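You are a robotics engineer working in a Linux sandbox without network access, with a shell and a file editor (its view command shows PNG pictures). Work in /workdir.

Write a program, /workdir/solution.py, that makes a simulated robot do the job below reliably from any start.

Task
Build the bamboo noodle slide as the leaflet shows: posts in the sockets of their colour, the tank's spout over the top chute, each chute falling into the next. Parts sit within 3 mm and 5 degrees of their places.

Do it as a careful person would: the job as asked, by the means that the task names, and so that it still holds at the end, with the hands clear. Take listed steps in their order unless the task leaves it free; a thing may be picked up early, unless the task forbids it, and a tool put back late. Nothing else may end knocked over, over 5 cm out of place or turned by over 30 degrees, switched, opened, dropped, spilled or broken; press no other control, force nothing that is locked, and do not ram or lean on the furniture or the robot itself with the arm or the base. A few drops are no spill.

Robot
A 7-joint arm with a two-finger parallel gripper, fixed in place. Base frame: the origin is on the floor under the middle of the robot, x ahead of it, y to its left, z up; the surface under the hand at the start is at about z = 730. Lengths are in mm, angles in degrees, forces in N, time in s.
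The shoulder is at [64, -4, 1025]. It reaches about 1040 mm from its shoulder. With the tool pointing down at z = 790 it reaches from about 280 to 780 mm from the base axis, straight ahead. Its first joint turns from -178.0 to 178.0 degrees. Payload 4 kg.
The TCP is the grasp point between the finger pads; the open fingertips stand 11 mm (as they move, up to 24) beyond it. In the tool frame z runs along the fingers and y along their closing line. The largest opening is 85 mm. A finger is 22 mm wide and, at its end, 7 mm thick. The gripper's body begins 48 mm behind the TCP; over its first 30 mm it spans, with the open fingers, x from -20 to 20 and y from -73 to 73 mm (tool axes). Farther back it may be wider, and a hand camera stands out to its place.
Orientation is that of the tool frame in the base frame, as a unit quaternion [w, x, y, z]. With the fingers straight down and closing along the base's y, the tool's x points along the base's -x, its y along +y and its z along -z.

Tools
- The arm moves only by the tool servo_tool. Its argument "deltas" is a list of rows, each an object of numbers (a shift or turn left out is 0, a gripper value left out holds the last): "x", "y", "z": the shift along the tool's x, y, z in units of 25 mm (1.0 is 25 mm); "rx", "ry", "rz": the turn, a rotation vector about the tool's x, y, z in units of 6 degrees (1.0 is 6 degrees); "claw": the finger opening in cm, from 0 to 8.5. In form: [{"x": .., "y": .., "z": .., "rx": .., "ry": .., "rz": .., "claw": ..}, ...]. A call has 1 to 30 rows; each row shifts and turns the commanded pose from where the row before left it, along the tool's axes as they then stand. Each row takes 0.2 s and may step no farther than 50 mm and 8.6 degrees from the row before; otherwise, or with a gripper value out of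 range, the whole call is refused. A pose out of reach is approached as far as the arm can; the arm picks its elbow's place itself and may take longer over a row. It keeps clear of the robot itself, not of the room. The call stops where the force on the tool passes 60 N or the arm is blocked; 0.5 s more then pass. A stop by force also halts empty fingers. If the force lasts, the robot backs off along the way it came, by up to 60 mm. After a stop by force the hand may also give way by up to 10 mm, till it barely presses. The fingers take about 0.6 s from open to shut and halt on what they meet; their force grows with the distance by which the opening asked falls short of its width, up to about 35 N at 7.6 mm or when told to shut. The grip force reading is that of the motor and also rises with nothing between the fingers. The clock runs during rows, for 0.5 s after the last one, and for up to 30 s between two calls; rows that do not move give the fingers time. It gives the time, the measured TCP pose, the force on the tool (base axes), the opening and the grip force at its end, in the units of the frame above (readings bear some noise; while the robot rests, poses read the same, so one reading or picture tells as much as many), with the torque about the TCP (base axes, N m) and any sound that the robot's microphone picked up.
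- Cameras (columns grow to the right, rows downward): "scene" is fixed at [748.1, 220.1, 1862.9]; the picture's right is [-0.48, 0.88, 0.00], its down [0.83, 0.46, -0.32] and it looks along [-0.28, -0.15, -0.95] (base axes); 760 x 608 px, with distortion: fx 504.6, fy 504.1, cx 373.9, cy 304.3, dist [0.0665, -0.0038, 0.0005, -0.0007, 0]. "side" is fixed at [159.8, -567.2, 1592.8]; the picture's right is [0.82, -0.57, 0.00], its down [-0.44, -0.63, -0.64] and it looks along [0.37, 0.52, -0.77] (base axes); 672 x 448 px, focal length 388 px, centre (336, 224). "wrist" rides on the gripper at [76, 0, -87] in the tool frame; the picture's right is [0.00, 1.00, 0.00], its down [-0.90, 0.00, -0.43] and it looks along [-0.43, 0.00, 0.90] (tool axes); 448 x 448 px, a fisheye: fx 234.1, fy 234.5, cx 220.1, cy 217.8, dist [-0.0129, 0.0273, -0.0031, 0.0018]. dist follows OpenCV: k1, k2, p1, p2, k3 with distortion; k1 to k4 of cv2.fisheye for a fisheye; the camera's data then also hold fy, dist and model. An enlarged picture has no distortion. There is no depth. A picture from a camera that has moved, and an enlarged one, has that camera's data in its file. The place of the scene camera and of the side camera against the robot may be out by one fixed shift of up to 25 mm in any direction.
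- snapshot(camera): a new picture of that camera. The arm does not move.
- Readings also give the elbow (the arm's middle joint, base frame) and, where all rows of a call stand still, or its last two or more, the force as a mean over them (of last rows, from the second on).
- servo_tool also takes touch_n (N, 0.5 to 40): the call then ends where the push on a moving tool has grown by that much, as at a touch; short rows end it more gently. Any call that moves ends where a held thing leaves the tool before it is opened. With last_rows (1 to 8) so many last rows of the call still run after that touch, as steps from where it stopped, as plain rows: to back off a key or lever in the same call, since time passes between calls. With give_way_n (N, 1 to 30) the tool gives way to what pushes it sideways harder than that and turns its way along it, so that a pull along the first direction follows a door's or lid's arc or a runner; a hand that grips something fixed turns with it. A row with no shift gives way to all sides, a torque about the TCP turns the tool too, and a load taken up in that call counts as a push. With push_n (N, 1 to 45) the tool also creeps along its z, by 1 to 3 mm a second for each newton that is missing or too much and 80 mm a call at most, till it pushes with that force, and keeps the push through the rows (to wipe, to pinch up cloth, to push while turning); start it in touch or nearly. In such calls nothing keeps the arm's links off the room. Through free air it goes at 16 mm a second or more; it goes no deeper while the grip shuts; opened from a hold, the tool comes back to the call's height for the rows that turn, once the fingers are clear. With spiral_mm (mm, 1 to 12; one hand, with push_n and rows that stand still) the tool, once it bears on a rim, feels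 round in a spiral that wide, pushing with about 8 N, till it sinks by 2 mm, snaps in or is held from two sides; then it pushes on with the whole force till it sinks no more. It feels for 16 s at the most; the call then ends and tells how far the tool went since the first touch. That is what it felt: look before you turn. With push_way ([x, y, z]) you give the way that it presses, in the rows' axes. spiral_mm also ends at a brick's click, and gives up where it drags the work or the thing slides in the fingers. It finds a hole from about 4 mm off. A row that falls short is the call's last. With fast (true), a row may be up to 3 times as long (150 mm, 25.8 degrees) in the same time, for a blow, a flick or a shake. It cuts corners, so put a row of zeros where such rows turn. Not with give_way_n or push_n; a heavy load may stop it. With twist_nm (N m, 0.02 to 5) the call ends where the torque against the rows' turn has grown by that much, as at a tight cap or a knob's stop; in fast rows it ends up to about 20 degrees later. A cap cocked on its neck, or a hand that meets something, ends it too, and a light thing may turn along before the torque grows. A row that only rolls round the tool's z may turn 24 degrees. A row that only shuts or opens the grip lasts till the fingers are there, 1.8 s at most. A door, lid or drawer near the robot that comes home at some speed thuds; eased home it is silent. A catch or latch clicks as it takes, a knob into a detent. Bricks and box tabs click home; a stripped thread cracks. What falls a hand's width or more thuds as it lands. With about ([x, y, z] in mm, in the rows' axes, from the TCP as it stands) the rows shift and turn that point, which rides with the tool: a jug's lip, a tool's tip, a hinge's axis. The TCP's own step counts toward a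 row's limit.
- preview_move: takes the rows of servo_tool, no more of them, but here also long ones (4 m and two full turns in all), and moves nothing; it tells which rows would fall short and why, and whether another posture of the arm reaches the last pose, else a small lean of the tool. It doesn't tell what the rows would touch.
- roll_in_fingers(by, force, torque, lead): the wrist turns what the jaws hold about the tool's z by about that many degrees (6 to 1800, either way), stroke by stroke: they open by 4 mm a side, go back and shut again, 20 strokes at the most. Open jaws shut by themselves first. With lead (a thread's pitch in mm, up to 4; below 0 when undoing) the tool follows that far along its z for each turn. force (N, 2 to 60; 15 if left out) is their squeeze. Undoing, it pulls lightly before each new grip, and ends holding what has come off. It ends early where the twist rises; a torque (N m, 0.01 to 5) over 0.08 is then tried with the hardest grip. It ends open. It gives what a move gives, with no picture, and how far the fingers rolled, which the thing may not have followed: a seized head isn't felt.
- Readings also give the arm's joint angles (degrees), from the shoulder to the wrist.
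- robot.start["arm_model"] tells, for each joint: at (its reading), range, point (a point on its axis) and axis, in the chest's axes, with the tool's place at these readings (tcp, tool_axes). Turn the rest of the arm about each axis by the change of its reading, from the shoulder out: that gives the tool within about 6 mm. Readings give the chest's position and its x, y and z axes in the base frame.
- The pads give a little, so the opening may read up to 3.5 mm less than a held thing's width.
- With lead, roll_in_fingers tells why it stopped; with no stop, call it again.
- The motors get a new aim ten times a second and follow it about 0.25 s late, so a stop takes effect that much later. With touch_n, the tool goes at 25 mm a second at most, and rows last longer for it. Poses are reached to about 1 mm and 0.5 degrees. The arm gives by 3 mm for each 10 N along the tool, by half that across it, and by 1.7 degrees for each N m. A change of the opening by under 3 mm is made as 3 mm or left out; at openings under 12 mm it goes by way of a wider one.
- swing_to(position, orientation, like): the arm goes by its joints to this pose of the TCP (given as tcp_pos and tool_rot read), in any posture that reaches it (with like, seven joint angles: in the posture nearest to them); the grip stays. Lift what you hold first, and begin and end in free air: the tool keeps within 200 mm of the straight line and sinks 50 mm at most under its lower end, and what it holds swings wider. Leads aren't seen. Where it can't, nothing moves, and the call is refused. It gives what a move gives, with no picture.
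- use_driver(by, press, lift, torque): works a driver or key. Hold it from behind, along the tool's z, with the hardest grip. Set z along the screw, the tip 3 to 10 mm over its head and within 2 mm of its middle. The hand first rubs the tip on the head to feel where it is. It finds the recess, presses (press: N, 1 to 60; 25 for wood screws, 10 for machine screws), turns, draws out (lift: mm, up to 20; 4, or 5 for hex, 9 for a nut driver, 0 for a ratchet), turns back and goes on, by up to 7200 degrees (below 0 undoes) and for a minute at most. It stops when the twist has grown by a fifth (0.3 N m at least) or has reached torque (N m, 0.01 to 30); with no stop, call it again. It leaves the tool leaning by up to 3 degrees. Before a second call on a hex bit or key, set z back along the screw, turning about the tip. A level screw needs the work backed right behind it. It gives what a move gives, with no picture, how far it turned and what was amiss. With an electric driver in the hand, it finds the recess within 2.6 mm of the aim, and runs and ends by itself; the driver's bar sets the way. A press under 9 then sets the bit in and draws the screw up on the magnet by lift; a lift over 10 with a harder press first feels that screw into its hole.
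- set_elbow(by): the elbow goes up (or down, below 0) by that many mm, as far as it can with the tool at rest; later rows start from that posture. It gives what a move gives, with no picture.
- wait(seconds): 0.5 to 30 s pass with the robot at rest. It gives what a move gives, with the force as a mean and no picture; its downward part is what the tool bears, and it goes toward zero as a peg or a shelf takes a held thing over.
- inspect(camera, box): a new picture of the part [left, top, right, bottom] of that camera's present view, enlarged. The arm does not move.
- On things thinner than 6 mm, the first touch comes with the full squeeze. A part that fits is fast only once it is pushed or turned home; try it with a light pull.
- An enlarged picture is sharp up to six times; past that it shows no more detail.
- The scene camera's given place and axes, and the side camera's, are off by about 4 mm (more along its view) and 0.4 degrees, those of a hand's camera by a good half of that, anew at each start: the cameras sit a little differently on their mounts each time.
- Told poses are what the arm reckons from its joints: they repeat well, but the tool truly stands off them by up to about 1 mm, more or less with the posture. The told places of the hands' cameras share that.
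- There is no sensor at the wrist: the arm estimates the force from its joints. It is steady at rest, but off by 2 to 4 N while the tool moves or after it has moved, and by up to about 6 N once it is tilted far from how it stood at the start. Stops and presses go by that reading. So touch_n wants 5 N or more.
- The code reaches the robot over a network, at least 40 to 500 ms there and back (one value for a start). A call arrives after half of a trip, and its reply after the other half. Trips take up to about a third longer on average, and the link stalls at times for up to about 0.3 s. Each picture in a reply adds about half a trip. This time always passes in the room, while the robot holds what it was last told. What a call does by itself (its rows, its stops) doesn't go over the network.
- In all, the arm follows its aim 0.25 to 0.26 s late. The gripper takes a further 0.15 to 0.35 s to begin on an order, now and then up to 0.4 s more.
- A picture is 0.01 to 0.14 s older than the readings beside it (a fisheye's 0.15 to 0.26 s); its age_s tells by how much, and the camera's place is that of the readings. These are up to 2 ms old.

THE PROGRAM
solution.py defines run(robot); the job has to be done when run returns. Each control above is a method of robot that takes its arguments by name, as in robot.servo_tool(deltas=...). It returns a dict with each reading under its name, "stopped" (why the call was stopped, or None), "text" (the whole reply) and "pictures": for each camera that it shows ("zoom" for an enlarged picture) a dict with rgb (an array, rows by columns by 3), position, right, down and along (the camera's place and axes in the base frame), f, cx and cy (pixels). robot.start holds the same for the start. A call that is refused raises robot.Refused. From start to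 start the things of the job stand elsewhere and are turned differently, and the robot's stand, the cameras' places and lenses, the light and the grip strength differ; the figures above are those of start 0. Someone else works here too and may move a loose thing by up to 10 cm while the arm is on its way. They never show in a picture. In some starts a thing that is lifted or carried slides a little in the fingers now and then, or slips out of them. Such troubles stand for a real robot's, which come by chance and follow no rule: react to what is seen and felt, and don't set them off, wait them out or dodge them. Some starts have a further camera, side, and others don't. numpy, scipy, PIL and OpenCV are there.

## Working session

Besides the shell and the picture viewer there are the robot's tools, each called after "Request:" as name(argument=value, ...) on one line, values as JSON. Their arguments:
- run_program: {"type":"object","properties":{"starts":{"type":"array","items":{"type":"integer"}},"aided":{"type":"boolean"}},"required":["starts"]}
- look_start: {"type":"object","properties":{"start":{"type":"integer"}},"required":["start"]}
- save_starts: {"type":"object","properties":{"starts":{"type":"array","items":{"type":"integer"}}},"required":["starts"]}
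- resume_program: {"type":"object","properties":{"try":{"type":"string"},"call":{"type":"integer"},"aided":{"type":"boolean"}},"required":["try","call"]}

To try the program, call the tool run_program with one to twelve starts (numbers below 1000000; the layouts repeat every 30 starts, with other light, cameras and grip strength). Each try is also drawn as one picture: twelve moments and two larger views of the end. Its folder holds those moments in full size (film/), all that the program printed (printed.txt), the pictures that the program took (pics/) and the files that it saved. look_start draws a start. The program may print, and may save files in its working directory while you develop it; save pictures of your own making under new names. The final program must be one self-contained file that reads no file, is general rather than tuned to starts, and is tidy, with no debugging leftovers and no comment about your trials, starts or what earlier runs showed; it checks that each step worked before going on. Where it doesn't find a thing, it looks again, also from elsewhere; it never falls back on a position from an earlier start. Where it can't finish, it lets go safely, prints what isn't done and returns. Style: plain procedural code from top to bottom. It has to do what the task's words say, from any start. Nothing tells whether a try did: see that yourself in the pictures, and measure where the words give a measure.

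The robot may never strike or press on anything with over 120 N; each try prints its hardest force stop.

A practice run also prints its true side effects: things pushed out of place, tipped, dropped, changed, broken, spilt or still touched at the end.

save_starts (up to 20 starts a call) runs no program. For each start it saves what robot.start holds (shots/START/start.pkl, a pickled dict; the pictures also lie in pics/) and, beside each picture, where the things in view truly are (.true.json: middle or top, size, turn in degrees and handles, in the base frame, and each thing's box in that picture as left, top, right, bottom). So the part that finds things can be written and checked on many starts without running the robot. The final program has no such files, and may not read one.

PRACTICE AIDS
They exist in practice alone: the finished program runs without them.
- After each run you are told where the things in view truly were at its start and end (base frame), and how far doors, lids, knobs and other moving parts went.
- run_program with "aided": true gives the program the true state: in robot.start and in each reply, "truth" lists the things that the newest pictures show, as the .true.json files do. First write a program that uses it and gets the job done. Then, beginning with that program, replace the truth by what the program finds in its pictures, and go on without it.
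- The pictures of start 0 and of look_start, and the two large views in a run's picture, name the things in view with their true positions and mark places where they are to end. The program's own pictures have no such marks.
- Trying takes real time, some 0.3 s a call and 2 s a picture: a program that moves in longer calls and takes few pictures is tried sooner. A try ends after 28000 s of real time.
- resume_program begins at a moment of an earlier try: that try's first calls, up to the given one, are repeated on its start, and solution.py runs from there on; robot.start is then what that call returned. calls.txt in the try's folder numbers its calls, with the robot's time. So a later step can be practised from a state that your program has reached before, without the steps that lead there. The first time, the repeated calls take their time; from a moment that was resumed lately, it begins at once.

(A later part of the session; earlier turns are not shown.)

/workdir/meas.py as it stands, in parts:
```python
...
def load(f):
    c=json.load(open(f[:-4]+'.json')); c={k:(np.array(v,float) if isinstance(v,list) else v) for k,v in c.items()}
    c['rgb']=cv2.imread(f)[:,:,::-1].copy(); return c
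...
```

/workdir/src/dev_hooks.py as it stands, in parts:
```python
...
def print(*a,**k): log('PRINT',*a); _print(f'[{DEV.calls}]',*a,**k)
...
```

```bash
cd /workdir; cat src/g_look.py src/h_task.py
```

```text
# ---------------------------------------------------------------- going and looking

SURVEY = [(azimuth, 430) for azimuth in (-60, -32, -2, 30, 62)] + [(azimuth, 690) for azimuth in (48, 25, 3, -19, -41)]
SURVEY_HEIGHT = 520
THERE = 0.25  # the least score of a thing that hasn't moved


def go(cell, pose, step=40):
    """Move straight through free air."""
    if max(apart(cell.aim, pose)) > 0.2 and not move(cell, pose, step):
        raise RuntimeError("the hand met something")


def cross(cell, pose):
    """Go by the joints, in pieces short enough for the arm to swing."""
    leg, pieces = by_joints(cell.aim, pose), 1 + int(abs(joints_at(pose) - joints_at(cell.aim))[:3].max() / 55)
    for share in np.arange(1, pieces + 1) / pieces:
        try:
            swing(cell, leg(share))
        except cell.robot.Refused:
            if not follow(cell, steps(by_joints(cell.aim, leg(share)), 40)):
                raise RuntimeError("the hand met something")


def go_over(cell, goal):
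    """Go up and across to above the goal. Gives the poses that lead down to it."""
    distance, degrees = apart(cell.aim, goal)
    if distance < 130 and degrees < 25 and leg_clearance(cell, obstacles(cell, cell.held), straight(cell.aim, goal)) > 5:
        return [goal]
    up, down = route(cell, goal)
    for pose in up:
        go(cell, pose)
    cross(cell, down[0])
    return down[1:]


def travel(cell, goal):
    for pose in go_over(cell, goal):
        go(cell, pose)


def look(cell, points=None):
    """A view of the hand camera, enlarged about the points or else as wide as it goes."""
    pause(cell)
    lens, centre, half = cell.robot.start["pictures"]["wrist"], np.full(2, 224), 160
    if points is not None:
        local = apply(inv(cell.tool @ CAMERA), points)
        pixels = unit(local[:, :2]) * np.arctan2(norm(local[:, :2], axis=1), local[:, 2])[:, None] * lens["f"]
        half = np.clip(np.ptp(pixels, axis=0).max() / 2 + 15, 45, 130)
        centre = np.clip((pixels.min(0) + pixels.max(0)) / 2 + [lens["cx"], lens["cy"]], 50 + half, 398 - half)
    box = np.r_[centre - half, centre + half].round().astype(int).tolist()
    return as_view(cell.robot.inspect(camera="wrist", box=box)["pictures"]["zoom"], cell.tool, cell.gap)


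def freedom(part, shifts, turns):
    """Spreads for a fit in the part's own axes; a round part gains nothing by spinning."""
    return np.array([shifts] * 3 + [turns, turns, 0.001 if part.kind in ROUND else turns])


def refit(cell, part, views, doubt=6.0):
    """Fit a thing that rests on the table or on other things."""
    if part.step is None and apply(part.pose, model(part.kind).cloud)[:, 2].min() < TABLE + 3:
        spins = part.kind not in ROUND or part.pose[2, 2] < 0.9
        return fit(cell, part, views, ON_TABLE * [1, 1, 1, 1, 1, 1 if spins else 1e-4], doubt=doubt)
    return fit(cell, part, views, freedom(part, 2, 2), part.pose @ shift(*model(part.kind).middle), doubt)


def calibrate(cell):
    """Find how the camera sits on its mount, from views of the board with the hand turned round."""
    centre, views = middle(cell.board), []
    azimuth = angle(centre[1], centre[0] - SHOULDER[0])
    for height, rolls in (280, (-120, 0, 120)), (110, (120, 0, -120)):
        for roll in rolls:
            pose = shift(*centre[:2], TABLE + BOARD_TOP + height) @ turn("z", azimuth + 180 + roll) @ DOWN
            leg = by_joints(cell.aim, pose)
            if leg_clearance(cell, obstacles(cell), leg) > 25 and apart(cell.aim, pose)[0] < 250:
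                cross(cell, pose)
            elif joint_room(pose) > 0 and clearance(obstacles(cell), pose, cell.gap) > 25:
                travel(cell, pose)
            else:
                continue
            views.append(look(cell, apply(cell.board.pose, model("board").cloud)))
    for doubt in 8, 3:
        fit(cell, cell.board, views, doubt=doubt, mount_spread=np.array([3, 3, 3, 0.4, 0.4, 0.4]))


def survey_views(cell, spots):
    """Views straight down on the table from high above everything."""
    poses = [looking_down(*spot, SURVEY_HEIGHT) for spot in spots]
    height = max(poses[0][2, 3], cell.aim[2, 3])
    for pose in way_up(cell, obstacles(cell), cell.aim, height)[0] if cell.things else [shift(z=height - cell.aim[2, 3]) @ cell.aim]:
        go(cell, pose)
    set_gap(cell, 85)
    views = []
    for pose in poses:
        cross(cell, pose)
        views.append(look(cell, apply(pose @ CAMERA, np.array([[-250, -250, 520], [250, 250, 520]]))))
    return views


def survey(cell):
    """Look the whole table over: keep what is still where it was, and search for the rest."""
    views = []
    for spots in SURVEY, [(azimuth + 11, radius + 50) for azimuth, radius in SURVEY]:
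        views += survey_views(cell, spots)
        built = [part for part in cell.things if part.step is not None]
        cell.things = built + [part for part in cell.things if part.step is None and refit(cell, part, views) > FOUND]
        if not any(part is cell.board for part in cell.things):
            cell.things = [part for part in cell.things if part.step is None]
            lost = search(cell, ["board"], views, 1)
            cell.things += built
            if lost:
                continue
            first, cell.board = not cell.board, next(part for part in cell.things if part.kind == "board")
            for part in built:
                part.pose = cell.board.pose @ STEPS[part.step].pose
            if first:
                calibrate(cell)
        missing = ["board", "leaflet"] + [step.kind for step in STEPS]
        for part in cell.things:
            missing.remove(part.kind)
        if not search(cell, search(cell, missing, views), views, 15):
            break
    if not any(part is cell.board for part in cell.things):
        raise RuntimeError("the board isn't to be seen")
    if cell.table is None:  # the table reaches at least as far as the things on it
        cell.table = ConvexHull(obstacles(cell)[:, :2]).equations


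# ---------------------------------------------------------------- taking and placing

def leaflet_steps():
    """The parts in the leaflet's order: kind, pose on the board, and the numbers of the steps they rest on."""
    listed = []

    def add(kind, pose, on=()):
        listed.append(SimpleNamespace(kind=kind, pose=shift(z=BOARD_TOP) @ pose, on=on))
        return len(listed) - 1

    for ring in CUP_RINGS:
        add("cup", shift(*ring))
    add("sieve", shift(*TUB_RING, 14), [add("tub", shift(*TUB_RING))])
    for colour in "red", "yellow", "blue":
        if colour == "blue":
            tank_post = add("white", shift(*POSTS["white"][1][0]))
        height, (high, low) = POSTS[colour][0], np.array(POSTS[colour][1])
        posts = [add(colour, shift(*socket)) for socket in (high, low)]
        add("chute", shift(*(high + low) / 2, height) @ turn("z", angle(*(low - high)[::-1])), posts)
    tank = shift(*POSTS["white"][1][0], POSTS["white"][0])
    add("lid", tank @ shift(z=54), [add("tank", tank, [tank_post])])
    add("flag", shift(*FLAG_SOCKET) @ turn("z", -90))
    return listed


STEPS = leaflet_steps()


def points_of(part):
    return apply(part.pose, model(part.kind).cloud[::3])


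def placed(cell, number):
    return next((part for part in cell.things if part.step == number), None)


def check_around(cell, place):
    """Make sure in a wide view that the loose things near a place are where they were."""
    view = look(cell)
    for part in cell.things:
        if part.step is None and part is not cell.held and norm((points_of(part) - place)[:, :2], axis=1).min() < 180:
            before = part.pose
            score, part.pose = refit(cell, part, [view]), before
            if score < THERE and part.edges > 30:
                raise RuntimeError(f"the {part.kind} isn't where it was")


def sight_held(cell, views):
    """Fit the part in the fingers, where it may have slid or swung."""
    part, best = cell.held, (-1, None)
    spread = np.array([5, 1.5, 5, 5, 5, 1] if part.kind in ("tub", "sieve") else [5, 0.4, 5, 1, 5, 1])
    for slide, pitch in product((0, 12), (0, -15, 15, -30, 30, -50, 50)):
        part.pose = shift(z=-slide) @ cell.tool @ turn("y", pitch) @ cell.grip
        fit(cell, part, views, spread, cell.tool, doubt=8)
        best = max(best, (fit(cell, part, views, spread, cell.tool, doubt=2), part.pose), key=lambda option: option[0])
        if best[0] > FOUND:
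            break
    if best[0] < THERE:
        raise RuntimeError(f"the {part.kind} isn't seen in the fingers")
    part.pose, cell.grip = best[1], inv(cell.tool) @ best[1]


def check_grip(cell):
    if cell.gap < cell.width / 2:
        part, cell.held = cell.held, None
        cell.things = [other for other in cell.things if other is not part]
        raise RuntimeError(f"the {part.kind} has slipped out")


def close_in(cell, part, grasp):
    """Go to the part, look at it again, go down over it and shut the fingers."""
    set_gap(cell, grasp.width + SPARE)
    down = go_over(cell, part.pose @ grasp.pose @ shift(z=-APPROACH))
    check_around(cell, middle(part))
    for pose in down:
        go(cell, pose)
    before = part.pose
    if refit(cell, part, [look(cell, points_of(part))], doubt=8) < 0.3 or apart(before, part.pose)[0] > 8:
        raise RuntimeError(f"the {part.kind} isn't where it was")
    tool = part.pose @ grasp.pose
    go(cell, tool @ shift(z=-30), 15)
    pause(cell)
    if not move(cell, tool, 5, touch_n=8):
        raise RuntimeError(f"the hand met something at the {part.kind}")
    set_gap(cell, 0)
    cell.held, cell.grip, cell.width = part, inv(cell.tool) @ part.pose, grasp.width
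    if abs(cell.gap - grasp.width) > 4:
        release(cell)
        raise RuntimeError(f"the grip on the {part.kind} is wrong")


def release(cell):
    cell.held.pose, cell.held = cell.tool @ cell.grip, None
    set_gap(cell, max(cell.gap, cell.width) + SPARE)
    go(cell, cell.aim @ shift(z=-APPROACH), 15)


def take(cell, job):
    part = job.part
    part.pose = job.take @ inv(job.grasp.pose)
    close_in(cell, part, job.grasp)
    height = apply(part.pose, model(part.kind).cloud)[:, 2].min() - TABLE
    go(cell, shift(z=LIFT + (DEPTH[part.kind] if height > 10 else 0)) @ cell.aim, 12)
    check_grip(cell)
    sight_held(cell, [look(cell, apply(cell.tool @ cell.grip, model(part.kind).cloud))])


def sight_seat(cell, step, views):
    """The pose that a step's part is to have, by the board and by the parts that are to carry it."""
    level, seat = cell.board.pose, cell.board.pose @ step.pose
    fit(cell, cell.board, views, np.array([3, 3, 1, 0.1, 0.1, 1]), shift(*seat[:3, 3]))
    board, cell.board.pose = cell.board.pose, level
    if cell.board.edges < 60:
        board = level
    elif cell.board.score < THERE:
        raise RuntimeError("the board isn't where it was")
    offsets = []
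    for number in step.on:
        support, top = placed(cell, number), np.array([0, 0, model(STEPS[number].kind).high[2]])
        support.pose = board @ STEPS[number].pose
        expected = apply(support.pose, top)
        fit(cell, support, views, np.array([3, 3, 1, 0.3, 0.3, 0.001 if support.kind in ROUND else 2]), shift(*expected))
        if support.edges > 40:
            if support.score < THERE:
                raise RuntimeError(f"the {support.kind} isn't in its place")
            offsets.append(apply(support.pose, top) - expected)
    return shift(*np.mean(offsets or [np.zeros(3)], 0)) @ board @ step.pose


def vantage(cell, tool):
    """A clear pose beside this one, from which the camera sees past the held part."""
    points, side = obstacles(cell, cell.held), unit(tool[:3, 1] * [1, 1, 0])
    ahead = np.cross(side, [0, 0, -1])
    poses = [shift(*side * aside + ahead * back) @ tool for back in (-45, 0) for aside in (60, -60, 35, -35, 0)]
    return max(poses, key=lambda pose: min(leg_clearance(cell, points, straight(pose, tool)), 8) + min(joint_room(pose), 3))


def lower(cell, goal, depth):
    """Bring the held part down to the goal by touch. Gives how far above it the part stops."""
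    tool = goal @ inv(cell.grip)
    go(cell, shift(z=cell.aim[2, 3] - tool[2, 3]) @ tool, 15)
    go(cell, shift(z=depth + 18) @ tool, 10)
    pause(cell)
    move(cell, shift(z=-3.5) @ tool, 3, touch_n=12)
    check_grip(cell)
    return cell.tool[2, 3] - tool[2, 3]


def stand_for(cell, goal):
    """The cost and the tool's pose with which the part, as it is held now, can be set at the goal."""
    kind, grasp = cell.held.kind, SimpleNamespace(pose=inv(cell.grip), width=cell.width)
    return best_stand(obstacles(cell, cell.held), goal, grasp, yaws_for(kind, goal), DEPTH[kind] + LIFT)


def put(cell, goal, step=None):
    """Set the held part down at the goal: the seat of a step, or a place on the table. Gives where it should be then."""
    part = cell.held
    depth = DEPTH[part.kind] if step else 0
    for _ in range(4):
        tool, grip = stand_for(cell, goal)[1], cell.grip
        if tool is None:
            raise RuntimeError(f"the {part.kind} is held too awry")
        seat = tool @ grip
        travel(cell, vantage(cell, shift(z=depth + LIFT) @ tool))
        check_grip(cell)
        views = [look(cell, apply(cell.tool @ grip, model(part.kind).cloud))]
        if step:
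            views.append(look(cell, apply(goal, model(part.kind).cloud * [1.3, 1.3, 0])))
        sight_held(cell, views)
        if step:
            seat = sight_seat(cell, step, views) @ inv(goal) @ seat
        if max(apart(grip, cell.grip)) < 5:
            if lower(cell, seat, depth) < (2.5 if step else 10):
                release(cell)
                return seat
            go(cell, shift(z=depth + LIFT) @ seat @ inv(cell.grip), 10)
    raise RuntimeError(f"the {part.kind} doesn't go in")


def misfit(part, seat):
    """How far a part is from its seat, as a share of what is allowed."""
    offset = inv(seat) @ part.pose
    tilt = angle(norm(offset[:2, 2]), offset[2, 2]) if part.kind in ROUND else apart(seat, part.pose)[1]
    centre = model(part.kind).middle * [0, 0, 1]
    return max(norm(apply(offset, centre) - centre) / 3, tilt / 5)


def check_placed(cell, part, seat):
    if refit(cell, part, [look(cell, points_of(part))]) < THERE or misfit(part, seat) > 1:
        raise RuntimeError(f"the {part.kind} doesn't sit right")


def twist_flag(cell, flag, goal):
    """Turn the flag in its socket by its tip, stroke by stroke, till the cloth points the right way."""
    for _ in range(8):
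        offset = inv(flag.pose) @ goal
        degrees = angle(offset[1, 0], offset[0, 0])
        if abs(degrees) < 2:
            return
        grasp, stroke = plan_twist(cell, flag, degrees)
        close_in(cell, flag, grasp)
        upright = goal @ turn("z", -degrees)
        follow(cell, steps(lambda share: upright @ turn("z", share * stroke) @ inv(cell.grip), 10))
        release(cell)
        check_placed(cell, flag, upright @ turn("z", stroke) if abs(stroke) < 5 else flag.pose)
    raise RuntimeError("the flag doesn't stay turned")


def do_step(cell, number):
    step = STEPS[number]
    goal = cell.board.pose @ step.pose
    standing = [part for part in cell.things if part.kind == step.kind == "flag" and norm((part.pose - goal)[:3, 3]) < 5]
    if standing:
        twist_flag(cell, standing[0], goal)
        standing[0].step = number
        return
    job = plan_step(cell, step.kind, goal)
    take(cell, job)
    if job.goal is not goal:
        put(cell, job.goal)
        return
    check_placed(cell, job.part, put(cell, goal, step))
    if step.kind != "flag":
        job.part.step = number


def put_aside(cell):
    """Set the held part down at a free place."""
    part = cell.held
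    upward = (cell.tool @ cell.grip)[2, :3]
    for rest in sorted(rests(part.kind, True), key=lambda rest: -rest[2, :3] @ upward):
        for pose in free_places(cell, part, rest):
            cost, tool = stand_for(cell, pose)
            if cost < HARD:
                travel(cell, shift(z=LIFT + 20) @ tool)
                move(cell, shift(z=-10) @ tool, 3, touch_n=8)
                release(cell)
                return
    raise RuntimeError(f"there is no place for the {part.kind}")


def run(robot):
    cell = SimpleNamespace(robot=robot, things=[], board=None, table=None, mount=np.eye(4), held=None)
    note(cell, robot.start)
    cell.aim = cell.tool
    build(cell, True)


def build(cell, unsure):
    troubles = jobs = 0
    while troubles < 10 and jobs < 60:
        open_steps = [number for number in range(len(STEPS)) if not placed(cell, number)]
        if not open_steps:
            break
        try:
            if cell.held:
                put_aside(cell)
            if unsure:
                survey(cell)
            unsure, jobs = False, jobs + 1
            do_step(cell, open_steps[0])
        except (RuntimeError, cell.robot.Refused) as trouble:
            print(f"Step {open_steps[0] + 1}: {trouble}.")
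            unsure, troubles = True, troubles + 1
    print("open:", open_steps)
```

```bash
cd /workdir; cat src/dev_hooks.py off.py lg.py; ls runs runs/014* | head -40; nproc; free -g
```

```text
# ---- development hooks
import time, pickle, sys, traceback
np.set_printoptions(precision=2, suppress=True, linewidth=200)
DEV = SimpleNamespace(quiet=0, looks=[], truth=None, calls=0, clock=0, t0=time.time(), cell=None)
_KIND={'noodle slide board':'board','short bamboo post':'red','medium bamboo post':'yellow','long bamboo post':'blue','tank bamboo post':'white','bamboo chute':'chute','bamboo water tank':'tank','tank lid':'lid','catch tub':'tub','bamboo sieve':'sieve','dipping cup':'cup'}
_print=print
def log(*a):
    with open('log.txt','a') as f: _print(f'[{DEV.calls} {DEV.clock:.0f}s]', *a, file=f)
def print(*a,**k): log('PRINT',*a); _print(f'[{DEV.calls}]',*a,**k)
def _state(cell):
    return dict(things=[(p.kind,p.pose,p.step) for p in cell.things], mount=cell.mount, tool=cell.tool, gap=cell.gap,
                held=next((i for i,p in enumerate(cell.things) if p is cell.held),None), grip=getattr(cell,'grip',None),
                extra={k:v for k,v in vars(cell).items() if k in ('width','table')}, calls=DEV.calls)
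class _Robot:
    def __init__(s, r): s.r=r; s.start=r.start; s.Refused=r.Refused
    def __getattr__(s, n):
        f=getattr(s.r,n)
        def call(**k):
            DEV.calls+=1
            try: r=f(**k)
            except s.Refused as e:
                log('REFUSED',n,e); raise
            DEV.clock=r.get('clock',DEV.clock) or DEV.clock
            if r.get('truth'): DEV.truth=r['truth']
            if r.get('stopped'): log('  stop',n,r['stopped'][:48],r.get('force'),r.get('tcp_pos'))
            t=r.get('text','')
            for l in t.splitlines():
                if 'sound' in l.lower() or 'heard' in l.lower(): log('  SOUND',l)
            return r
        return call
def _wrap(name, before=None, after=None, quiet=False):
    f=globals()[name]
    def g(*a, **k):
        x=before(*a, **k) if before else None
        DEV.quiet+=quiet
        try: r=f(*a, **k)
        finally: DEV.quiet-=quiet
        if after: after(r, x, *a, **k)
        return r
    globals()[name]=g
def _after_fit(r, before, cell, part, views, *a, **k):
    if DEV.quiet: return
    c=shift(*apply(before,model(part.kind).middle))
    d=to_vector(inv(c)@part.pose@inv(before)@c)
    log(f'   fit {part.kind} {r:.2f} n{part.edges} d',d,'at',part.pose[:3,3])
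def _after_look(r, x, cell, *a, **k):
    DEV.looks.append(_state(cell)); pickle.dump(DEV.looks,open('looks.pkl','wb'))
def _before_step(cell, number):
    log('==== STEP',number,STEPS[number].kind, f'real {time.time()-DEV.t0:.0f}')
    pickle.dump(_state(cell),open(f'state_{DEV.calls}.pkl','wb'))
def _after_survey(r,x,cell,*a,**k):
    log('mount',to_vector(cell.mount))
    for p in cell.things: log('  ',p.kind,p.step,round(p.score,2),p.pose[:3,3],round(angle(p.pose[1,0],p.pose[0,0])),round(p.pose[2,2],2))
def _before_take(cell,job):
    log('take',job.part.kind,job.part.pose[:3,3],'cost',round(job.cost,1),'tilt',round(np.degrees(np.arccos(-job.take[2,2]))),'joints',joints_at(job.take).round(0),'goal',job.goal[:3,3])
_wrap('fit', lambda cell,part,*a,**k: part.pose, _after_fit)
_wrap('search', after=lambda r,x,*a,**k: log('search missing',r), quiet=True)
_wrap('look', after=_after_look)
_wrap('do_step', _before_step)
_wrap('survey', after=_after_survey)
_wrap('take', _before_take)
_wrap('close_in', after=lambda r,x,cell,part,grasp: log('  gripped',cell.gap,'off',to_vector(inv(part.pose@grasp.pose)@cell.tool),'j3',cell.elbow_turn))
_wrap('lower', after=lambda r,x,cell,goal,*a: log('  lowered',round(r,2),'off',to_vector(inv(goal)@cell.tool@cell.grip),'force',cell.force,'j3',cell.elbow_turn))
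_wrap('misfit', after=lambda r,x,part,seat: log('  misfit',round(r,2),to_vector(inv(seat)@part.pose)))
_wrap('plan_step', lambda *a: time.time(), lambda r,t,*a: log('planned in',round(time.time()-t,1)))
_wrap('plan_twist', after=lambda r,x,cell,flag,d: log('twist',round(d,1),r[1],'tilt',round(np.degrees(np.arccos(-r[0].pose[2,2])))))
_wrap('put_aside', lambda *a: log('PUT ASIDE'))
_run=run
def run(robot):
    try: _run(_Robot(robot))
    except Exception: traceback.print_exc(file=sys.stdout)
    log('END', f'real {time.time()-DEV.t0:.0f}')
import glob,json,sys,time,pickle,os
exec(''.join(open(f).read() for f in sorted(glob.glob('/workdir/src/[a-z]_*.py'))))
np.set_printoptions(precision=2,suppress=True,linewidth=200)
def loadv(f,gap=85):
    c=json.load(open(f[:-4]+'.json')); c['rgb']=cv2.imread(f)[:,:,::-1].copy()
    v=as_view(c,np.eye(4),gap); v=as_view(c,v.told@inv(CAMERA),gap); v.rgb=c['rgb']; v.file=f; return v
KIND={'noodle slide board':'board','short bamboo post':'red','medium bamboo post':'yellow','long bamboo post':'blue','tank bamboo post':'white','bamboo chute':'chute','bamboo water tank':'tank','tank lid':'lid','catch tub':'tub','bamboo sieve':'sieve','dipping cup':'cup'}
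def truth(s):
    out=[]
    for f in sorted(glob.glob(f'/workdir/shots/{s%30}/pics/*.true.json')):
        for t in json.load(open(f))['things']:
            if t['name'] not in KIND: continue
            k=KIND[t['name']]; P=shift(*t['centre'][:2],TABLE)@turn('z',t['yaw'])
            if k=='tank': P=P@shift(-17)
            if not any(o.kind==k and norm(o.pose[:3,3]-P[:3,3])<5 for o in out): out.append(thing(k,P))
    return out
def draw(cell,v,parts,s=2):
    im=cv2.resize(v.rgb[:,:,::-1],None,fx=s,fy=s,interpolation=cv2.INTER_CUBIC)
    for p in parts:
        e=outline(cell,p,v)
        if not e: continue
        o,l=match(v,e,1.5); g=l*np.exp(-0.5*(o/1.3)**2)
        for u,q in zip(e.pixels,g): cv2.circle(im,tuple(np.round((u+0.5)*s-0.5).astype(int).tolist()),1,(255,255,0) if q>0.5 else (255,0,255),-1)
    return im
def sheet(ims,cols,f='pics/m1.png'):
    ims=list(ims); ims+= [0*ims[0]]*(-len(ims)%cols)
    cv2.imwrite('/workdir/'+f,np.vstack([np.hstack(ims[i:i+cols]) for i in range(0,len(ims),cols)]))
def yaw(P): return angle(P[1,0],P[0,0])
def looks(run):
    L=pickle.load(open(f'/workdir/runs/{run}/looks.pkl','rb')); F=sorted(glob.glob(f'/workdir/runs/{run}/pics/*zoom.png'),key=lambda f:int(os.path.basename(f).split('_')[0]))
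    assert len(L)==len(F),(len(L),len(F))
    return list(zip(L,F))
def restore(st,f=None):
    cell=SimpleNamespace(mount=st['mount'],things=[],tool=st['tool'],aim=st['tool'],gap=st['gap'],grip=st['grip'],**st['extra'])
    for k,P,n in st['things']:
        cell.things.append(thing(k,P)); cell.things[-1].step=n
    cell.board=next((p for p in cell.things if p.kind=='board'),None); cell.held=None if st['held'] is None else cell.things[st['held']]
    if cell.held: cell.held.pose=cell.tool@cell.grip
    if f is None: return cell
    c=json.load(open(f[:-4]+'.json')); c['rgb']=cv2.imread(f)[:,:,::-1].copy()
    v=as_view(c,st['tool'],st['gap']); v.rgb=c['rgb']; v.file=f; v.calls=st['calls']
    return cell,v
def show(run,calls,cols=3,s=1.5,overlay=True):
    ims=[]
    for st,f in looks(run):
        if st['calls'] in calls:
            cell,v=restore(st,f); im=draw(cell,v,cell.things if overlay else [],s); cv2.putText(im,f"{run} {st['calls']}",(5,20),0,0.6,(255,255,255),2); ims.append(im)
    return ims
import sys,re
run,a,b=sys.argv[1],int(sys.argv[2]),int(sys.argv[3]); pat=sys.argv[4] if len(sys.argv)>4 else None
for l in open(f'/workdir/runs/{run}/log.txt'):
    m=re.match(r'\[(\d+) ',l)
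    if m and a<=int(m.group(1))<=b:
        l=re.sub(r'\s+',' ',l.rstrip()).replace('[ ','[').replace(' ]',']').replace('-0. ','0 ').replace(' 0. ',' 0 ')
        if pat and not re.search(pat,l): continue
        if not pat and re.match(r'\[\d+ \d+s\] \w+ (None|\d+) ',l) and 'lowered' not in l and 'twist' not in l: continue
        print(re.sub("was asked; the commanded.*got","",l)[:170])
runs:
002_start0
003_start0
004_start0
005_start0
006_start0
007_start0
008_start0
009_start0
010_start0
011_start0
012_start0
012_start13
012_start2
012_start7
013_start0
013_start2
014_start0
014_start2
014_start3
014_start7

runs/014_start0:
calls.txt
film
film.png
log.txt
looks.pkl
pics
printed.txt
solution.py
state_1002.pkl
state_1052.pkl
state_1102.pkl
state_114.pkl
state_144.pkl
state_175.pkl
state_206.pkl
state_304.pkl
state_333.pkl
2
               total        used        free      shared  buff/cache   available
Mem:               3           0           3           0           0           3
Swap:              0           0           0
```

```bash
cd /workdir; python lg.py 014_start7 0 2000 'STEP|PRINT|stop|SOUND|lowered|misfit|take|gripped|ASIDE|missing' | cut -c1-150 | head -150
```

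```text
[33 46s] search missing []
[52 102s] search missing []
[52 102s] search missing []
[52 102s] ==== STEP 0 cup real 127
[52 102s] take cup [582.06 -475.21 730.] cost 0.6 tilt 0 joints [-42. 72. 32. 0 76. -4.] goal [569.47 -2.52 750.]
[65 153s] gripped 53.4 off [0.2 0.36 -0.2 -0.17 0.2 0.16] j3 1.0
[80 176s] lowered -0.31 off [-0.18 -0.11 -0.31 0.04 -0.26 -0.05] force [-0.2 0.4 4.3] j3 0.3
[84 181s] misfit 0.14 [0.46 0.21 -0.24 0.05 -0.39 -0.05]
[84 181s] ==== STEP 1 cup real 179
[84 181s] take cup [579.17 -377.48 730.] cost 0.4 tilt 0 joints [-36. 61. 58. 0 61. 6.] goal [485.42 15.63 750.]
[96 198s] gripped 55.4 off [0.19 0.05 -0.7 0.02 -0.36 0.] j3 0.7
[111 221s] lowered -0.67 off [-0.91 -0.17 -0.67 -0.04 0.18 0.11] force [0.4 3.1 4.9] j3 0.8
[115 226s] misfit 0.31 [0.11 -0.67 -0.71 -0.29 -0.66 0.11]
[115 226s] ==== STEP 2 tub real 216
[115 226s] take tub [387.02 -234.52 730.] cost 0.7 tilt 0 joints [-29. 37. 115. 0 28. -3.] goal [609.5 95.22 750.]
[127 244s] gripped 3.9 off [0.16 -0.37 0 0.28 0.16 -0.36] j3 0.6
[141 265s] lowered -1.94 off [0.52 0.04 -1.86 -0.1 0.04 0.14] force [-0.9 -1.1 0.8] j3 -0.2
[145 269s] misfit 0.55 [0.5 0.52 -1.49 0.14 0 0.14]
[145 269s] ==== STEP 3 sieve real 254
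[145 269s] take sieve [527.87 -232.63 730.] cost 1.7 tilt 0 joints [-31. 46. 90. 0 44. 2.] goal [609.5 95.22 764.]
[157 287s] gripped 13.3 off [0.09 -0.19 0 0.36 0.02 0.03] j3 0.9
[161 292s] stop servo_tool stopped in row 1: the held thing left the tool; the commanded pose is now the measured one [0.9, -0.6, -1.8] [505.8, -272.5
[161 292s] PRINT Step 4: the hand met something.
[161 292s] PUT ASIDE
[198 344s] search missing []
[198 344s] search missing []
[198 344s] ==== STEP 3 sieve real 313
[198 344s] take sieve [534.7 -234.83 730.] cost 1.9 tilt 0 joints [-31. 47. 88. 0 45. 3.] goal [609.39 94.84 764.]
[209 366s] gripped 12.9 off [0.05 -0.03 -0.2 0.14 -0.39 0.31] j3 0.5
[223 389s] lowered 0.76 off [0.01 1.45 0.8 -0.05 0.05 -0.07] force [0.6 1.3 6.] j3 -0.9
[227 394s] misfit 0.48 [0.17 -0.26 1.39 0.22 0.3 -0.07]
[227 394s] ==== STEP 4 red real 363
[227 394s] take red [316.98 134.96 730.] cost 7.8 tilt 12 joints [29. 35. 124. 1. 33. 3.] goal [429.06 111.14 750.]
[239 415s] gripped 29.6 off [0.03 0.25 -0.62 0 -0.21 0.27] j3 0.4
[251 431s] stop servo_tool stopped in row 11: the force on the tool changed by as much as  [-1.6, 1.4, -1.5] [430.1, 112.0, 809.9]
[251 431s] lowered 14.15 off [0.58 -0.04 14.14 -0.06 0.14 0.15] force [-1.6 1.4 -1.5] j3 4.6
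[263 451s] lowered -1.55 off [1.14 0.41 -1.55 -0.15 -0.06 -0.35] force [-0.9 -0.1 2.8] j3 -0.6
[267 456s] misfit 0.64 [1.2 0.19 -1.76 -0.04 -0.94 -0.35]
[267 456s] ==== STEP 5 red real 416
[267 456s] take white [322.48 283.25 730.] cost 10.6 tilt 0 joints [47. 19. 109. 0 52. -2.] goal [480. -240. 730.]
[279 477s] gripped 29.2 off [-0.21 0.32 0.1 0.03 -0.36 0.18] j3 -0.3
[292 498s] lowered -0.87 off [-0.3 0.58 -0.87 0.19 -0.01 0.25] force [0.9 0.9 3.4] j3 1.3
[294 501s] ==== STEP 5 red real 454
[294 501s] take red [300.41 219.25 730.] cost 7.2 tilt 0 joints [42. 32. 129. 0 19. -10.] goal [528.86 104.89 750.]
[307 521s] gripped 29.6 off [0.04 -0.04 -0.2 0.25 -0.05 0.36] j3 -1.6
[321 540s] stop servo_tool stopped in row 11: the force on the tool changed by as much as  [0.9, -1.4, -1.8] [529.2, 105.5, 809.6]
[321 540s] lowered 13.88 off [0.59 -0.05 13.88 -0.01 0.19 -0.43] force [0.9 -1.4 -1.8] j3 0.3
[331 554s] stop servo_tool stopped in row 12: the force on the tool changed by as much as  [0.9, 0.9, -1.5] [528.7, 105.7, 808.9]
[331 554s] lowered 13.44 off [0.97 -0.03 13.45 0.33 0.14 0.1] force [0.9 0.9 -1.5] j3 0.2
[341 568s] stop servo_tool stopped in row 12: the force on the tool changed by as much as  [-1.0, 0.5, 2.0] [530.0, 105.7, 810.4]
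[341 568s] lowered 15.17 off [-0.1 0.17 15.17 0.3 -0.11 -0.1] force [-1. 0.5 2.] j3 0.1
[351 583s] lowered -0.98 off [0.79 0.21 -0.98 0.17 -0.09 -0.23] force [-1.2 -1.4 4.6] j3 0.1
[355 588s] misfit 0.3 [0.16 -0.05 -0.87 0.13 -0.57 -0.23]
[355 588s] ==== STEP 6 chute real 539
[355 588s] take chute [653.29 366.88 730.] cost 1.5 tilt 0 joints [32. 70. 36. 0 74. -143.] goal [478.96 108.02 795.]
[368 612s] gripped 45.6 off [-0.37 0.74 0.5 -0.13 -0.22 0.02] j3 2.2
[383 638s] stop servo_tool stopped in row 13: the force on the tool changed by as much as  [-0.7, 1.3, -1.1] [479.6, 109.0, 836.9]
[383 638s] lowered 3.01 off [0.08 0.62 3.02 0.08 0.05 -0.14] force [-0.7 1.3 -1.1] j3 -0.4
[393 653s] stop servo_tool stopped in row 12: the force on the tool changed by as much as  [-0.3, 0.6, -2.1] [480.0, 109.1, 837.0]
[393 653s] lowered 3.24 off [0.32 0.15 3.23 -0.01 0.12 -0.17] force [-0.3 0.6 -2.1] j3 -0.2
[403 668s] stop servo_tool stopped in row 13: the force on the tool changed by as much as  [0.5, -0.9, -1.1] [480.2, 109.0, 837.0]
[403 668s] lowered 3.05 off [0.75 0.07 3.05 -0.15 0.11 0.08] force [0.5 -0.9 -1.1] j3 -0.2
[413 683s] stop servo_tool stopped in row 13: the force on the tool changed by as much as  [-0.5, -0.8, -0.5] [479.9, 109.3, 836.7]
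[413 683s] lowered 2.76 off [0.53 0.47 2.76 -0.1 -0.2 -0.18] force [-0.5 -0.8 -0.5] j3 0.0
[414 685s] PRINT Step 7: the chute doesn't go in.
[414 685s] PUT ASIDE
[419 698s] stop servo_tool stopped in row 21: the force on the tool changed by as much as  [0.6, 0.1, -0.4] [602.1, -361.5, 771.6]
[454 745s] search missing []
[454 745s] search missing []
[454 745s] ==== STEP 6 chute real 661
[454 745s] take chute [601.61 -360.43 731.72] cost 0.5 tilt 0 joints [-34. 62. 55. 0 63. 4.] goal [479.06 108.21 795.]
[465 766s] gripped 45.6 off [-0.35 0.1 -0.28 -0.29 -0.35 0.26] j3 0.0
[480 789s] stop servo_tool stopped in row 13: the force on the tool changed by as much as  [2.0, 0.1, -0.3] [479.5, 108.7, 839.7]
[480 789s] lowered 2.92 off [-0.11 -0.18 2.92 0.11 -0.02 -0.01] force [2. 0.1 -0.3] j3 -0.7
[490 804s] stop servo_tool stopped in row 13: the force on the tool changed by as much as  [1.0, 0.6, 0.4] [479.9, 108.4, 839.7]
[490 804s] lowered 2.9 off [0.62 -0.28 2.9 0.06 -0.17 -0.05] force [1. 0.6 0.4] j3 -0.4
[500 819s] stop servo_tool stopped in row 13: the force on the tool changed by as much as  [0.2, 1.3, -0.1] [479.9, 109.0, 839.6]
[500 819s] lowered 2.67 off [0.16 0.07 2.67 -0.25 -0.04 -0.11] force [0.2 1.3 -0.1] j3 -0.1
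[510 834s] stop servo_tool stopped in row 13: the force on the tool changed by as much as  [-0.2, 0.8, 0.3] [480.0, 109.2, 839.3]
[510 834s] lowered 2.57 off [0.32 0.2 2.57 -0.22 -0.01 -0.15] force [-0.2 0.8 0.3] j3 0.0
[511 836s] PRINT Step 7: the chute doesn't go in.
[511 836s] PUT ASIDE
[516 850s] stop servo_tool stopped in row 22: the force on the tool changed by as much as  [-0.1, 0.6, -0.8] [602.1, -360.5, 774.5]
[551 896s] search missing []
[551 896s] search missing []
[551 896s] ==== STEP 6 chute real 809
[551 896s] take chute [601.81 -360.13 731.84] cost 0.5 tilt 0 joints [-34. 62. 55. 0 64. 4.] goal [479.22 108.02 795.]
[562 916s] gripped 45.6 off [0.68 -0.64 0.14 0.12 -0.17 0.22] j3 0.2
[577 940s] lowered 3.0 off [0.52 0.08 3. 0.02 -0.05 -0.12] force [-1.1 0.2 10.2] j3 -0.4
[587 955s] stop servo_tool stopped in row 13: the force on the tool changed by as much as  [2.1, 0.5, -1.8] [480.9, 108.9, 839.6]
[587 955s] lowered 2.96 off [0.68 0.4 2.95 0.14 -0.29 -0.16] force [2.1 0.5 -1.8] j3 -0.3
[597 970s] lowered 2.85 off [-0.02 0.12 2.85 -0.01 0.03 0.09] force [-1.5 -0.9 10.4] j3 -0.3
[607 985s] stop servo_tool stopped in row 13: the force on the tool changed by as much as  [1.3, -0.5, -0.8] [480.3, 109.0, 839.4]
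[607 985s] lowered 2.84 off [0.39 0.28 2.83 0.01 -0.32 -0.38] force [1.3 -0.5 -0.8] j3 -0.1
[608 987s] PRINT Step 7: the chute doesn't go in.
[608 987s] PUT ASIDE
[613 1001s] stop servo_tool stopped in row 22: the force on the tool changed by as much as  [0.1, 1.5, -1.1] [603.0, -361.6, 774.5]
[648 1047s] search missing []
[648 1047s] search missing []
[648 1047s] ==== STEP 6 chute real 990
[648 1047s] take chute [601.45 -361.3 732.24] cost 0.5 tilt 0 joints [-34. 62. 55. 0 63. 4.] goal [479.18 108.06 795.]
[659 1068s] gripped 45.6 off [0.07 0.05 -0.56 0.31 0.27 0.1] j3 -0.3
[674 1092s] stop servo_tool stopped in row 13: the force on the tool changed by as much as  [1.0, 0.1, 0.1] [480.3, 108.6, 840.3]
[674 1092s] lowered 3.17 off [0.77 0.16 3.17 0.31 0.02 0.08] force [1. 0.1 0.1] j3 -0.6
[684 1106s] lowered 2.62 off [0.4 -0.17 2.62 0.02 0.23 0.04] force [-2.6 -0.7 8.6] j3 -0.3
[694 1122s] stop servo_tool stopped in row 13: the force on the tool changed by as much as  [-0.5, 1.1, -0.5] [480.3, 109.0, 840.1]
[694 1122s] lowered 2.75 off [0.38 0.05 2.76 -0.42 0.01 -0.02] force [-0.5 1.1 -0.5] j3 -0.1
[704 1137s] stop servo_tool stopped in row 13: the force on the tool changed by as much as  [1.2, 1.0, -1.4] [480.3, 108.8, 840.1]
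[704 1137s] lowered 2.8 off [0.51 -0.17 2.8 -0.29 -0.08 -0.02] force [1.2 1. -1.4] j3 0.0
[705 1139s] PRINT Step 7: the chute doesn't go in.
[705 1139s] PUT ASIDE
[710 1152s] stop servo_tool stopped in row 22: the force on the tool changed by as much as  [0.8, -0.8, 0.7] [602.3, -361.7, 775.1]
[745 1198s] search missing []
[745 1198s] search missing []
[745 1198s] ==== STEP 6 chute real 1139
[745 1198s] take chute [601.77 -361.29 731.63] cost 0.5 tilt 0 joints [-34. 62. 55. 0 63. 4.] goal [479.18 108.02 795.]
[756 1219s] gripped 45.6 off [0.37 -0.18 -0.27 -0.03 0.02 0.02] j3 -0.7
[771 1242s] stop servo_tool stopped in row 13: the force on the tool changed by as much as  [1.0, -0.3, 0.5] [480.6, 108.4, 839.4]
[771 1242s] lowered 2.94 off [0.55 -0.54 2.94 -0.1 -0.19 -0.01] force [1. -0.3 0.5] j3 -0.1
[781 1257s] stop servo_tool stopped in row 13: the force on the tool changed by as much as  [0.7, -0.1, -0.3] [481.0, 108.5, 839.4]
[781 1257s] lowered 2.97 off [0.89 -0.18 2.97 0.02 -0.12 0.31] force [0.7 -0.1 -0.3] j3 -0.2
[791 1272s] stop servo_tool stopped in row 13: the force on the tool changed by as much as  [0.9, 2.0, -1.4] [481.1, 108.7, 839.4]
[791 1272s] lowered 2.8 off [0.76 -0.05 2.8 -0.04 -0.07 0.25] force [0.9 2. -1.4] j3 -0.2
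[801 1287s] stop servo_tool stopped in row 13: the force on the tool changed by as much as  [0.3, -1.1, -0.7] [480.6, 108.8, 839.1]
[801 1287s] lowered 2.63 off [0.22 -0.3 2.63 -0.02 0.03 -0.24] force [0.3 -1.1 -0.7] j3 0.0
[802 1289s] PRINT Step 7: the chute doesn't go in.
[802 1289s] PUT ASIDE
[807 1304s] stop servo_tool stopped in row 22: the force on the tool changed by as much as  [0.6, 0.2, -1.4] [602.2, -360.9, 774.1]
[842 1352s] search missing []
[842 1352s] search missing []
[842 1352s] ==== STEP 6 chute real 1285
[842 1352s] take chute [601.07 -360.31 731.69] cost 0.5 tilt 0 joints [-34. 61. 56. 0 63. 4.] goal [479.07 108. 795.]
[853 1373s] gripped 45.6 off [-0.21 0.51 0.39 -0.25 0.02 0.2] j3 0.2
[868 1396s] stop servo_tool stopped in row 13: the force on the tool changed by as much as  [-0.1, 1.0, -0.5] [480.0, 108.9, 839.0]
[868 1396s] lowered 2.98 off [0.35 0.11 2.98 0.24 -0.29 0.06] force [-0.1 1. -0.5] j3 -0.4
[878 1411s] stop servo_tool stopped in row 13: the force on the tool changed by as much as  [0.7, 0.4, -2.6] [480.0, 108.8, 839.0]
[878 1411s] lowered 3.23 off [0.33 -0.19 3.23 0.28 0 0.02] force [0.7 0.4 -2.6] j3 -0.6
[888 1426s] stop servo_tool stopped in row 13: the force on the tool changed by as much as  [0.9, 0.8, 0.9] [479.6, 109.2, 838.8]
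[888 1426s] lowered 2.8 off [-0.3 0.23 2.8 -0.18 0.11 0.1] force [0.9 0.8 0.9] j3 -0.1
[898 1442s] stop servo_tool stopped in row 13: the force on the tool changed by as much as  [2.9, 1.3, -0.7] [480.3, 108.6, 838.8]
[898 1442s] lowered 2.81 off [0.64 -0.27 2.81 0.11 -0.08 0.1] force [2.9 1.3 -0.7] j3 -0.2
[899 1443s] PRINT Step 7: the chute doesn't go in.
[899 1443s] PUT ASIDE
[904 1457s] stop servo_tool stopped in row 21: the force on the tool changed by as much as  [-0.4, 1.2, -0.7] [602.1, -360.9, 773.6]
[939 1504s] search missing []
[939 1504s] search missing []
[939 1504s] ==== STEP 6 chute real 1407
[939 1504s] take chute [602.07 -360.78 731.64] cost 0.5 tilt 0 joints [-34. 62. 55. 0 63. 4.] goal [479.02 108. 795.]
[950 1525s] gripped 45.6 off [0.36 -0.54 -0.06 0.04 0.09 0.35] j3 0.3
[965 1549s] stop servo_tool stopped in row 13: the force on the tool changed by as much as  [1.5, 2.2, 0.3] [480.1, 109.0, 839.3]
```

View /workdir/runs/014_start0/film.png

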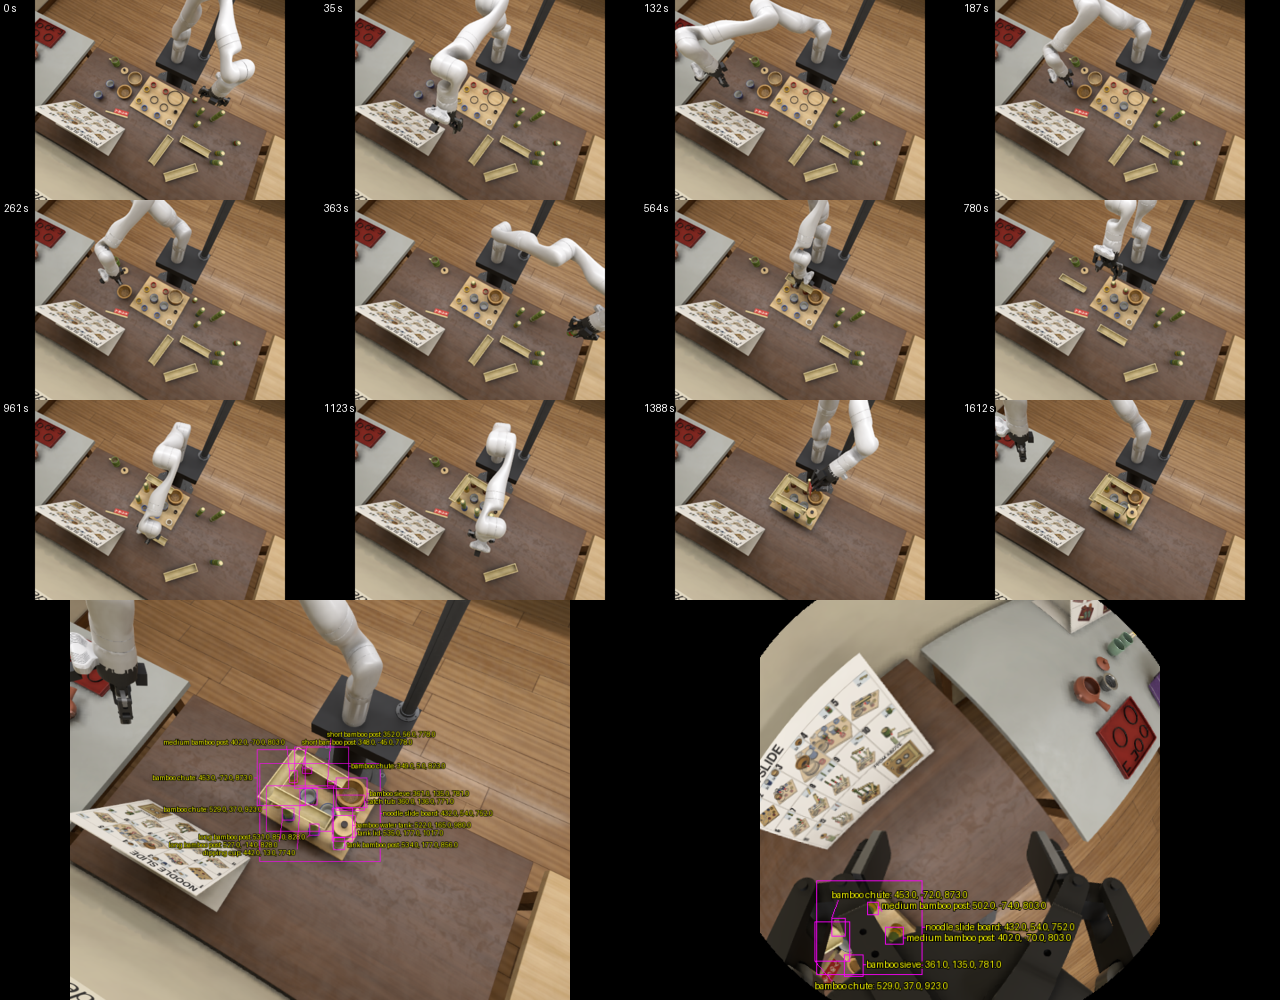

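```bash
cd /workdir; python - <<'P'
import json,glob
seen={}
for f in sorted(glob.glob('shots/*/pics/*.true.json')):
    for t in json.load(open(f))['things']:
        if t['name'] not in seen:
            seen[t['name']]=t; print({k:v for k,v in t.items() if k!='box'})
P
python lg.py 014_start0 1040 1200 | cut -c1-160 | head -70
```

```text
{'name': 'noodle slide board', 'centre': [432.0, 54.0, 752.0], 'size': [330.0, 270.0, 44.0], 'yaw': -92.0, 'tilt': 0, 'foot_top_z': [730.0, 774.0]}
{'name': 'short bamboo post', 'centre': [310.0, 262.0, 758.0], 'size': [30.0, 30.0, 57.0], 'yaw': 85.0, 'tilt': 0, 'foot_top_z': [730.0, 787.0]}
{'name': 'medium bamboo post', 'centre': [462.0, 343.0, 784.0], 'size': [30.0, 30.0, 107.0], 'yaw': -69.0, 'tilt': 0, 'foot_top_z': [730.0, 837.0]}
{'name': 'long bamboo post', 'centre': [390.0, 323.0, 808.0], 'size': [30.0, 30.0, 157.0], 'yaw': -7.0, 'tilt': 0, 'foot_top_z': [730.0, 887.0]}
{'name': 'tank bamboo post', 'centre': [373.0, 422.0, 836.0], 'size': [30.0, 30.0, 212.0], 'yaw': -95.0, 'tilt': 0, 'foot_top_z': [730.0, 942.0]}
{'name': 'bamboo chute', 'centre': [766.0, 374.0, 758.0], 'size': [201.0, 46.0, 56.0], 'yaw': -45.0, 'tilt': 0, 'foot_top_z': [730.0, 786.0]}
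{'name': 'bamboo water tank', 'centre': [321.0, -398.0, 760.0], 'size': [88.0, 54.0, 60.0], 'yaw': -93.0, 'tilt': 0, 'foot_top_z': [730.0, 790.0]}
{'name': 'tank lid', 'centre': [343.0, -295.0, 744.0], 'size': [56.0, 56.0, 28.0], 'yaw': 170.0, 'tilt': 0, 'foot_top_z': [730.0, 758.0]}
{'name': 'catch tub', 'centre': [368.0, -185.0, 751.0], 'size': [100.0, 100.0, 42.0], 'yaw': -90.0, 'tilt': 0, 'foot_top_z': [730.0, 772.0]}
{'name': 'bamboo sieve', 'centre': [490.0, -199.0, 746.0], 'size': [104.0, 104.0, 32.0], 'yaw': -94.0, 'tilt': 0, 'foot_top_z': [730.0, 762.0]}
{'name': 'dipping cup', 'centre': [492.0, -313.0, 754.0], 'size': [56.0, 53.0, 48.0], 'yaw': 36.0, 'tilt': 0, 'foot_top_z': [730.0, 778.0]}
[1052 1547s] fit board 0.59 n2859 d [-0.02 0.01 0 0 0 -0.] at [432.05 53.22 730.]
[1052 1547s] fit flag 0.70 n175 d [-3.69 0.79 -1.73 -0.16 -3.21 -0.9] at [452.8 182.73 751.24]
[1052 1547s] fit leaflet 0.73 n585 d [-0.27 -0.01 0 0. 0 -0.01] at [704.8 -269.86 730.]
[1052 1547s] search missing []
[1052 1547s] search missing []
[1052 1547s] mount [-1.88 -3.55 1.03 0.01 -0.04 -0.08]
[1052 1547s] ==== STEP 16 flag real 1494
[1052 1547s] twist 2.0 2.0067997210474005 tilt 0
[1057 1558s] fit board 0.68 n696 d [0.6 -0.22 0 0 0 0.13] at [432.65 53. 730.]
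[1057 1558s] fit flag 0.57 n99 d [0.06 0.49 -0.04 0.04 0.26 -0.38] at [452.49 183.15 751.1]
[1060 1562s] fit flag 0.60 n95 d [0.52 1. 0.05 -0.26 0.19 -0.71] at [453.02 183.13 751.23]
[1064 1568s] gripped 11.5 off [0.18 0.24 -1.17 -0.16 0 -0.15] j3 -1.2
[1069 1573s] fit flag 0.20 n93 d [-0.79 1.99 -0.22 0.32 -0.14 0.04] at [452.98 184.91 750.65]
[1069 1573s] PRINT Step 17: the flag doesn't sit right.
[1102 1612s] fit board 0.59 n2893 d [0.08 -0.07 0 0. 0 -0.01] at [432.13 53.16 730.]
[1102 1612s] fit flag 0.68 n173 d [-2.78 -0.68 -1.01 -1.04 -2.24 -0.75] at [453.29 182.54 750.39]
[1102 1612s] fit leaflet 0.74 n581 d [0.19 0.14 0 0. 0 0.02] at [704.99 -269.76 730.]
[1102 1612s] search missing []
[1102 1612s] search missing []
[1102 1612s] mount [-1.88 -3.55 1.03 0.01 -0.04 -0.08]
[1102 1612s] ==== STEP 16 flag real 1542
[1102 1612s] PRINT open: []
[1102 1612s] END real 1542
```

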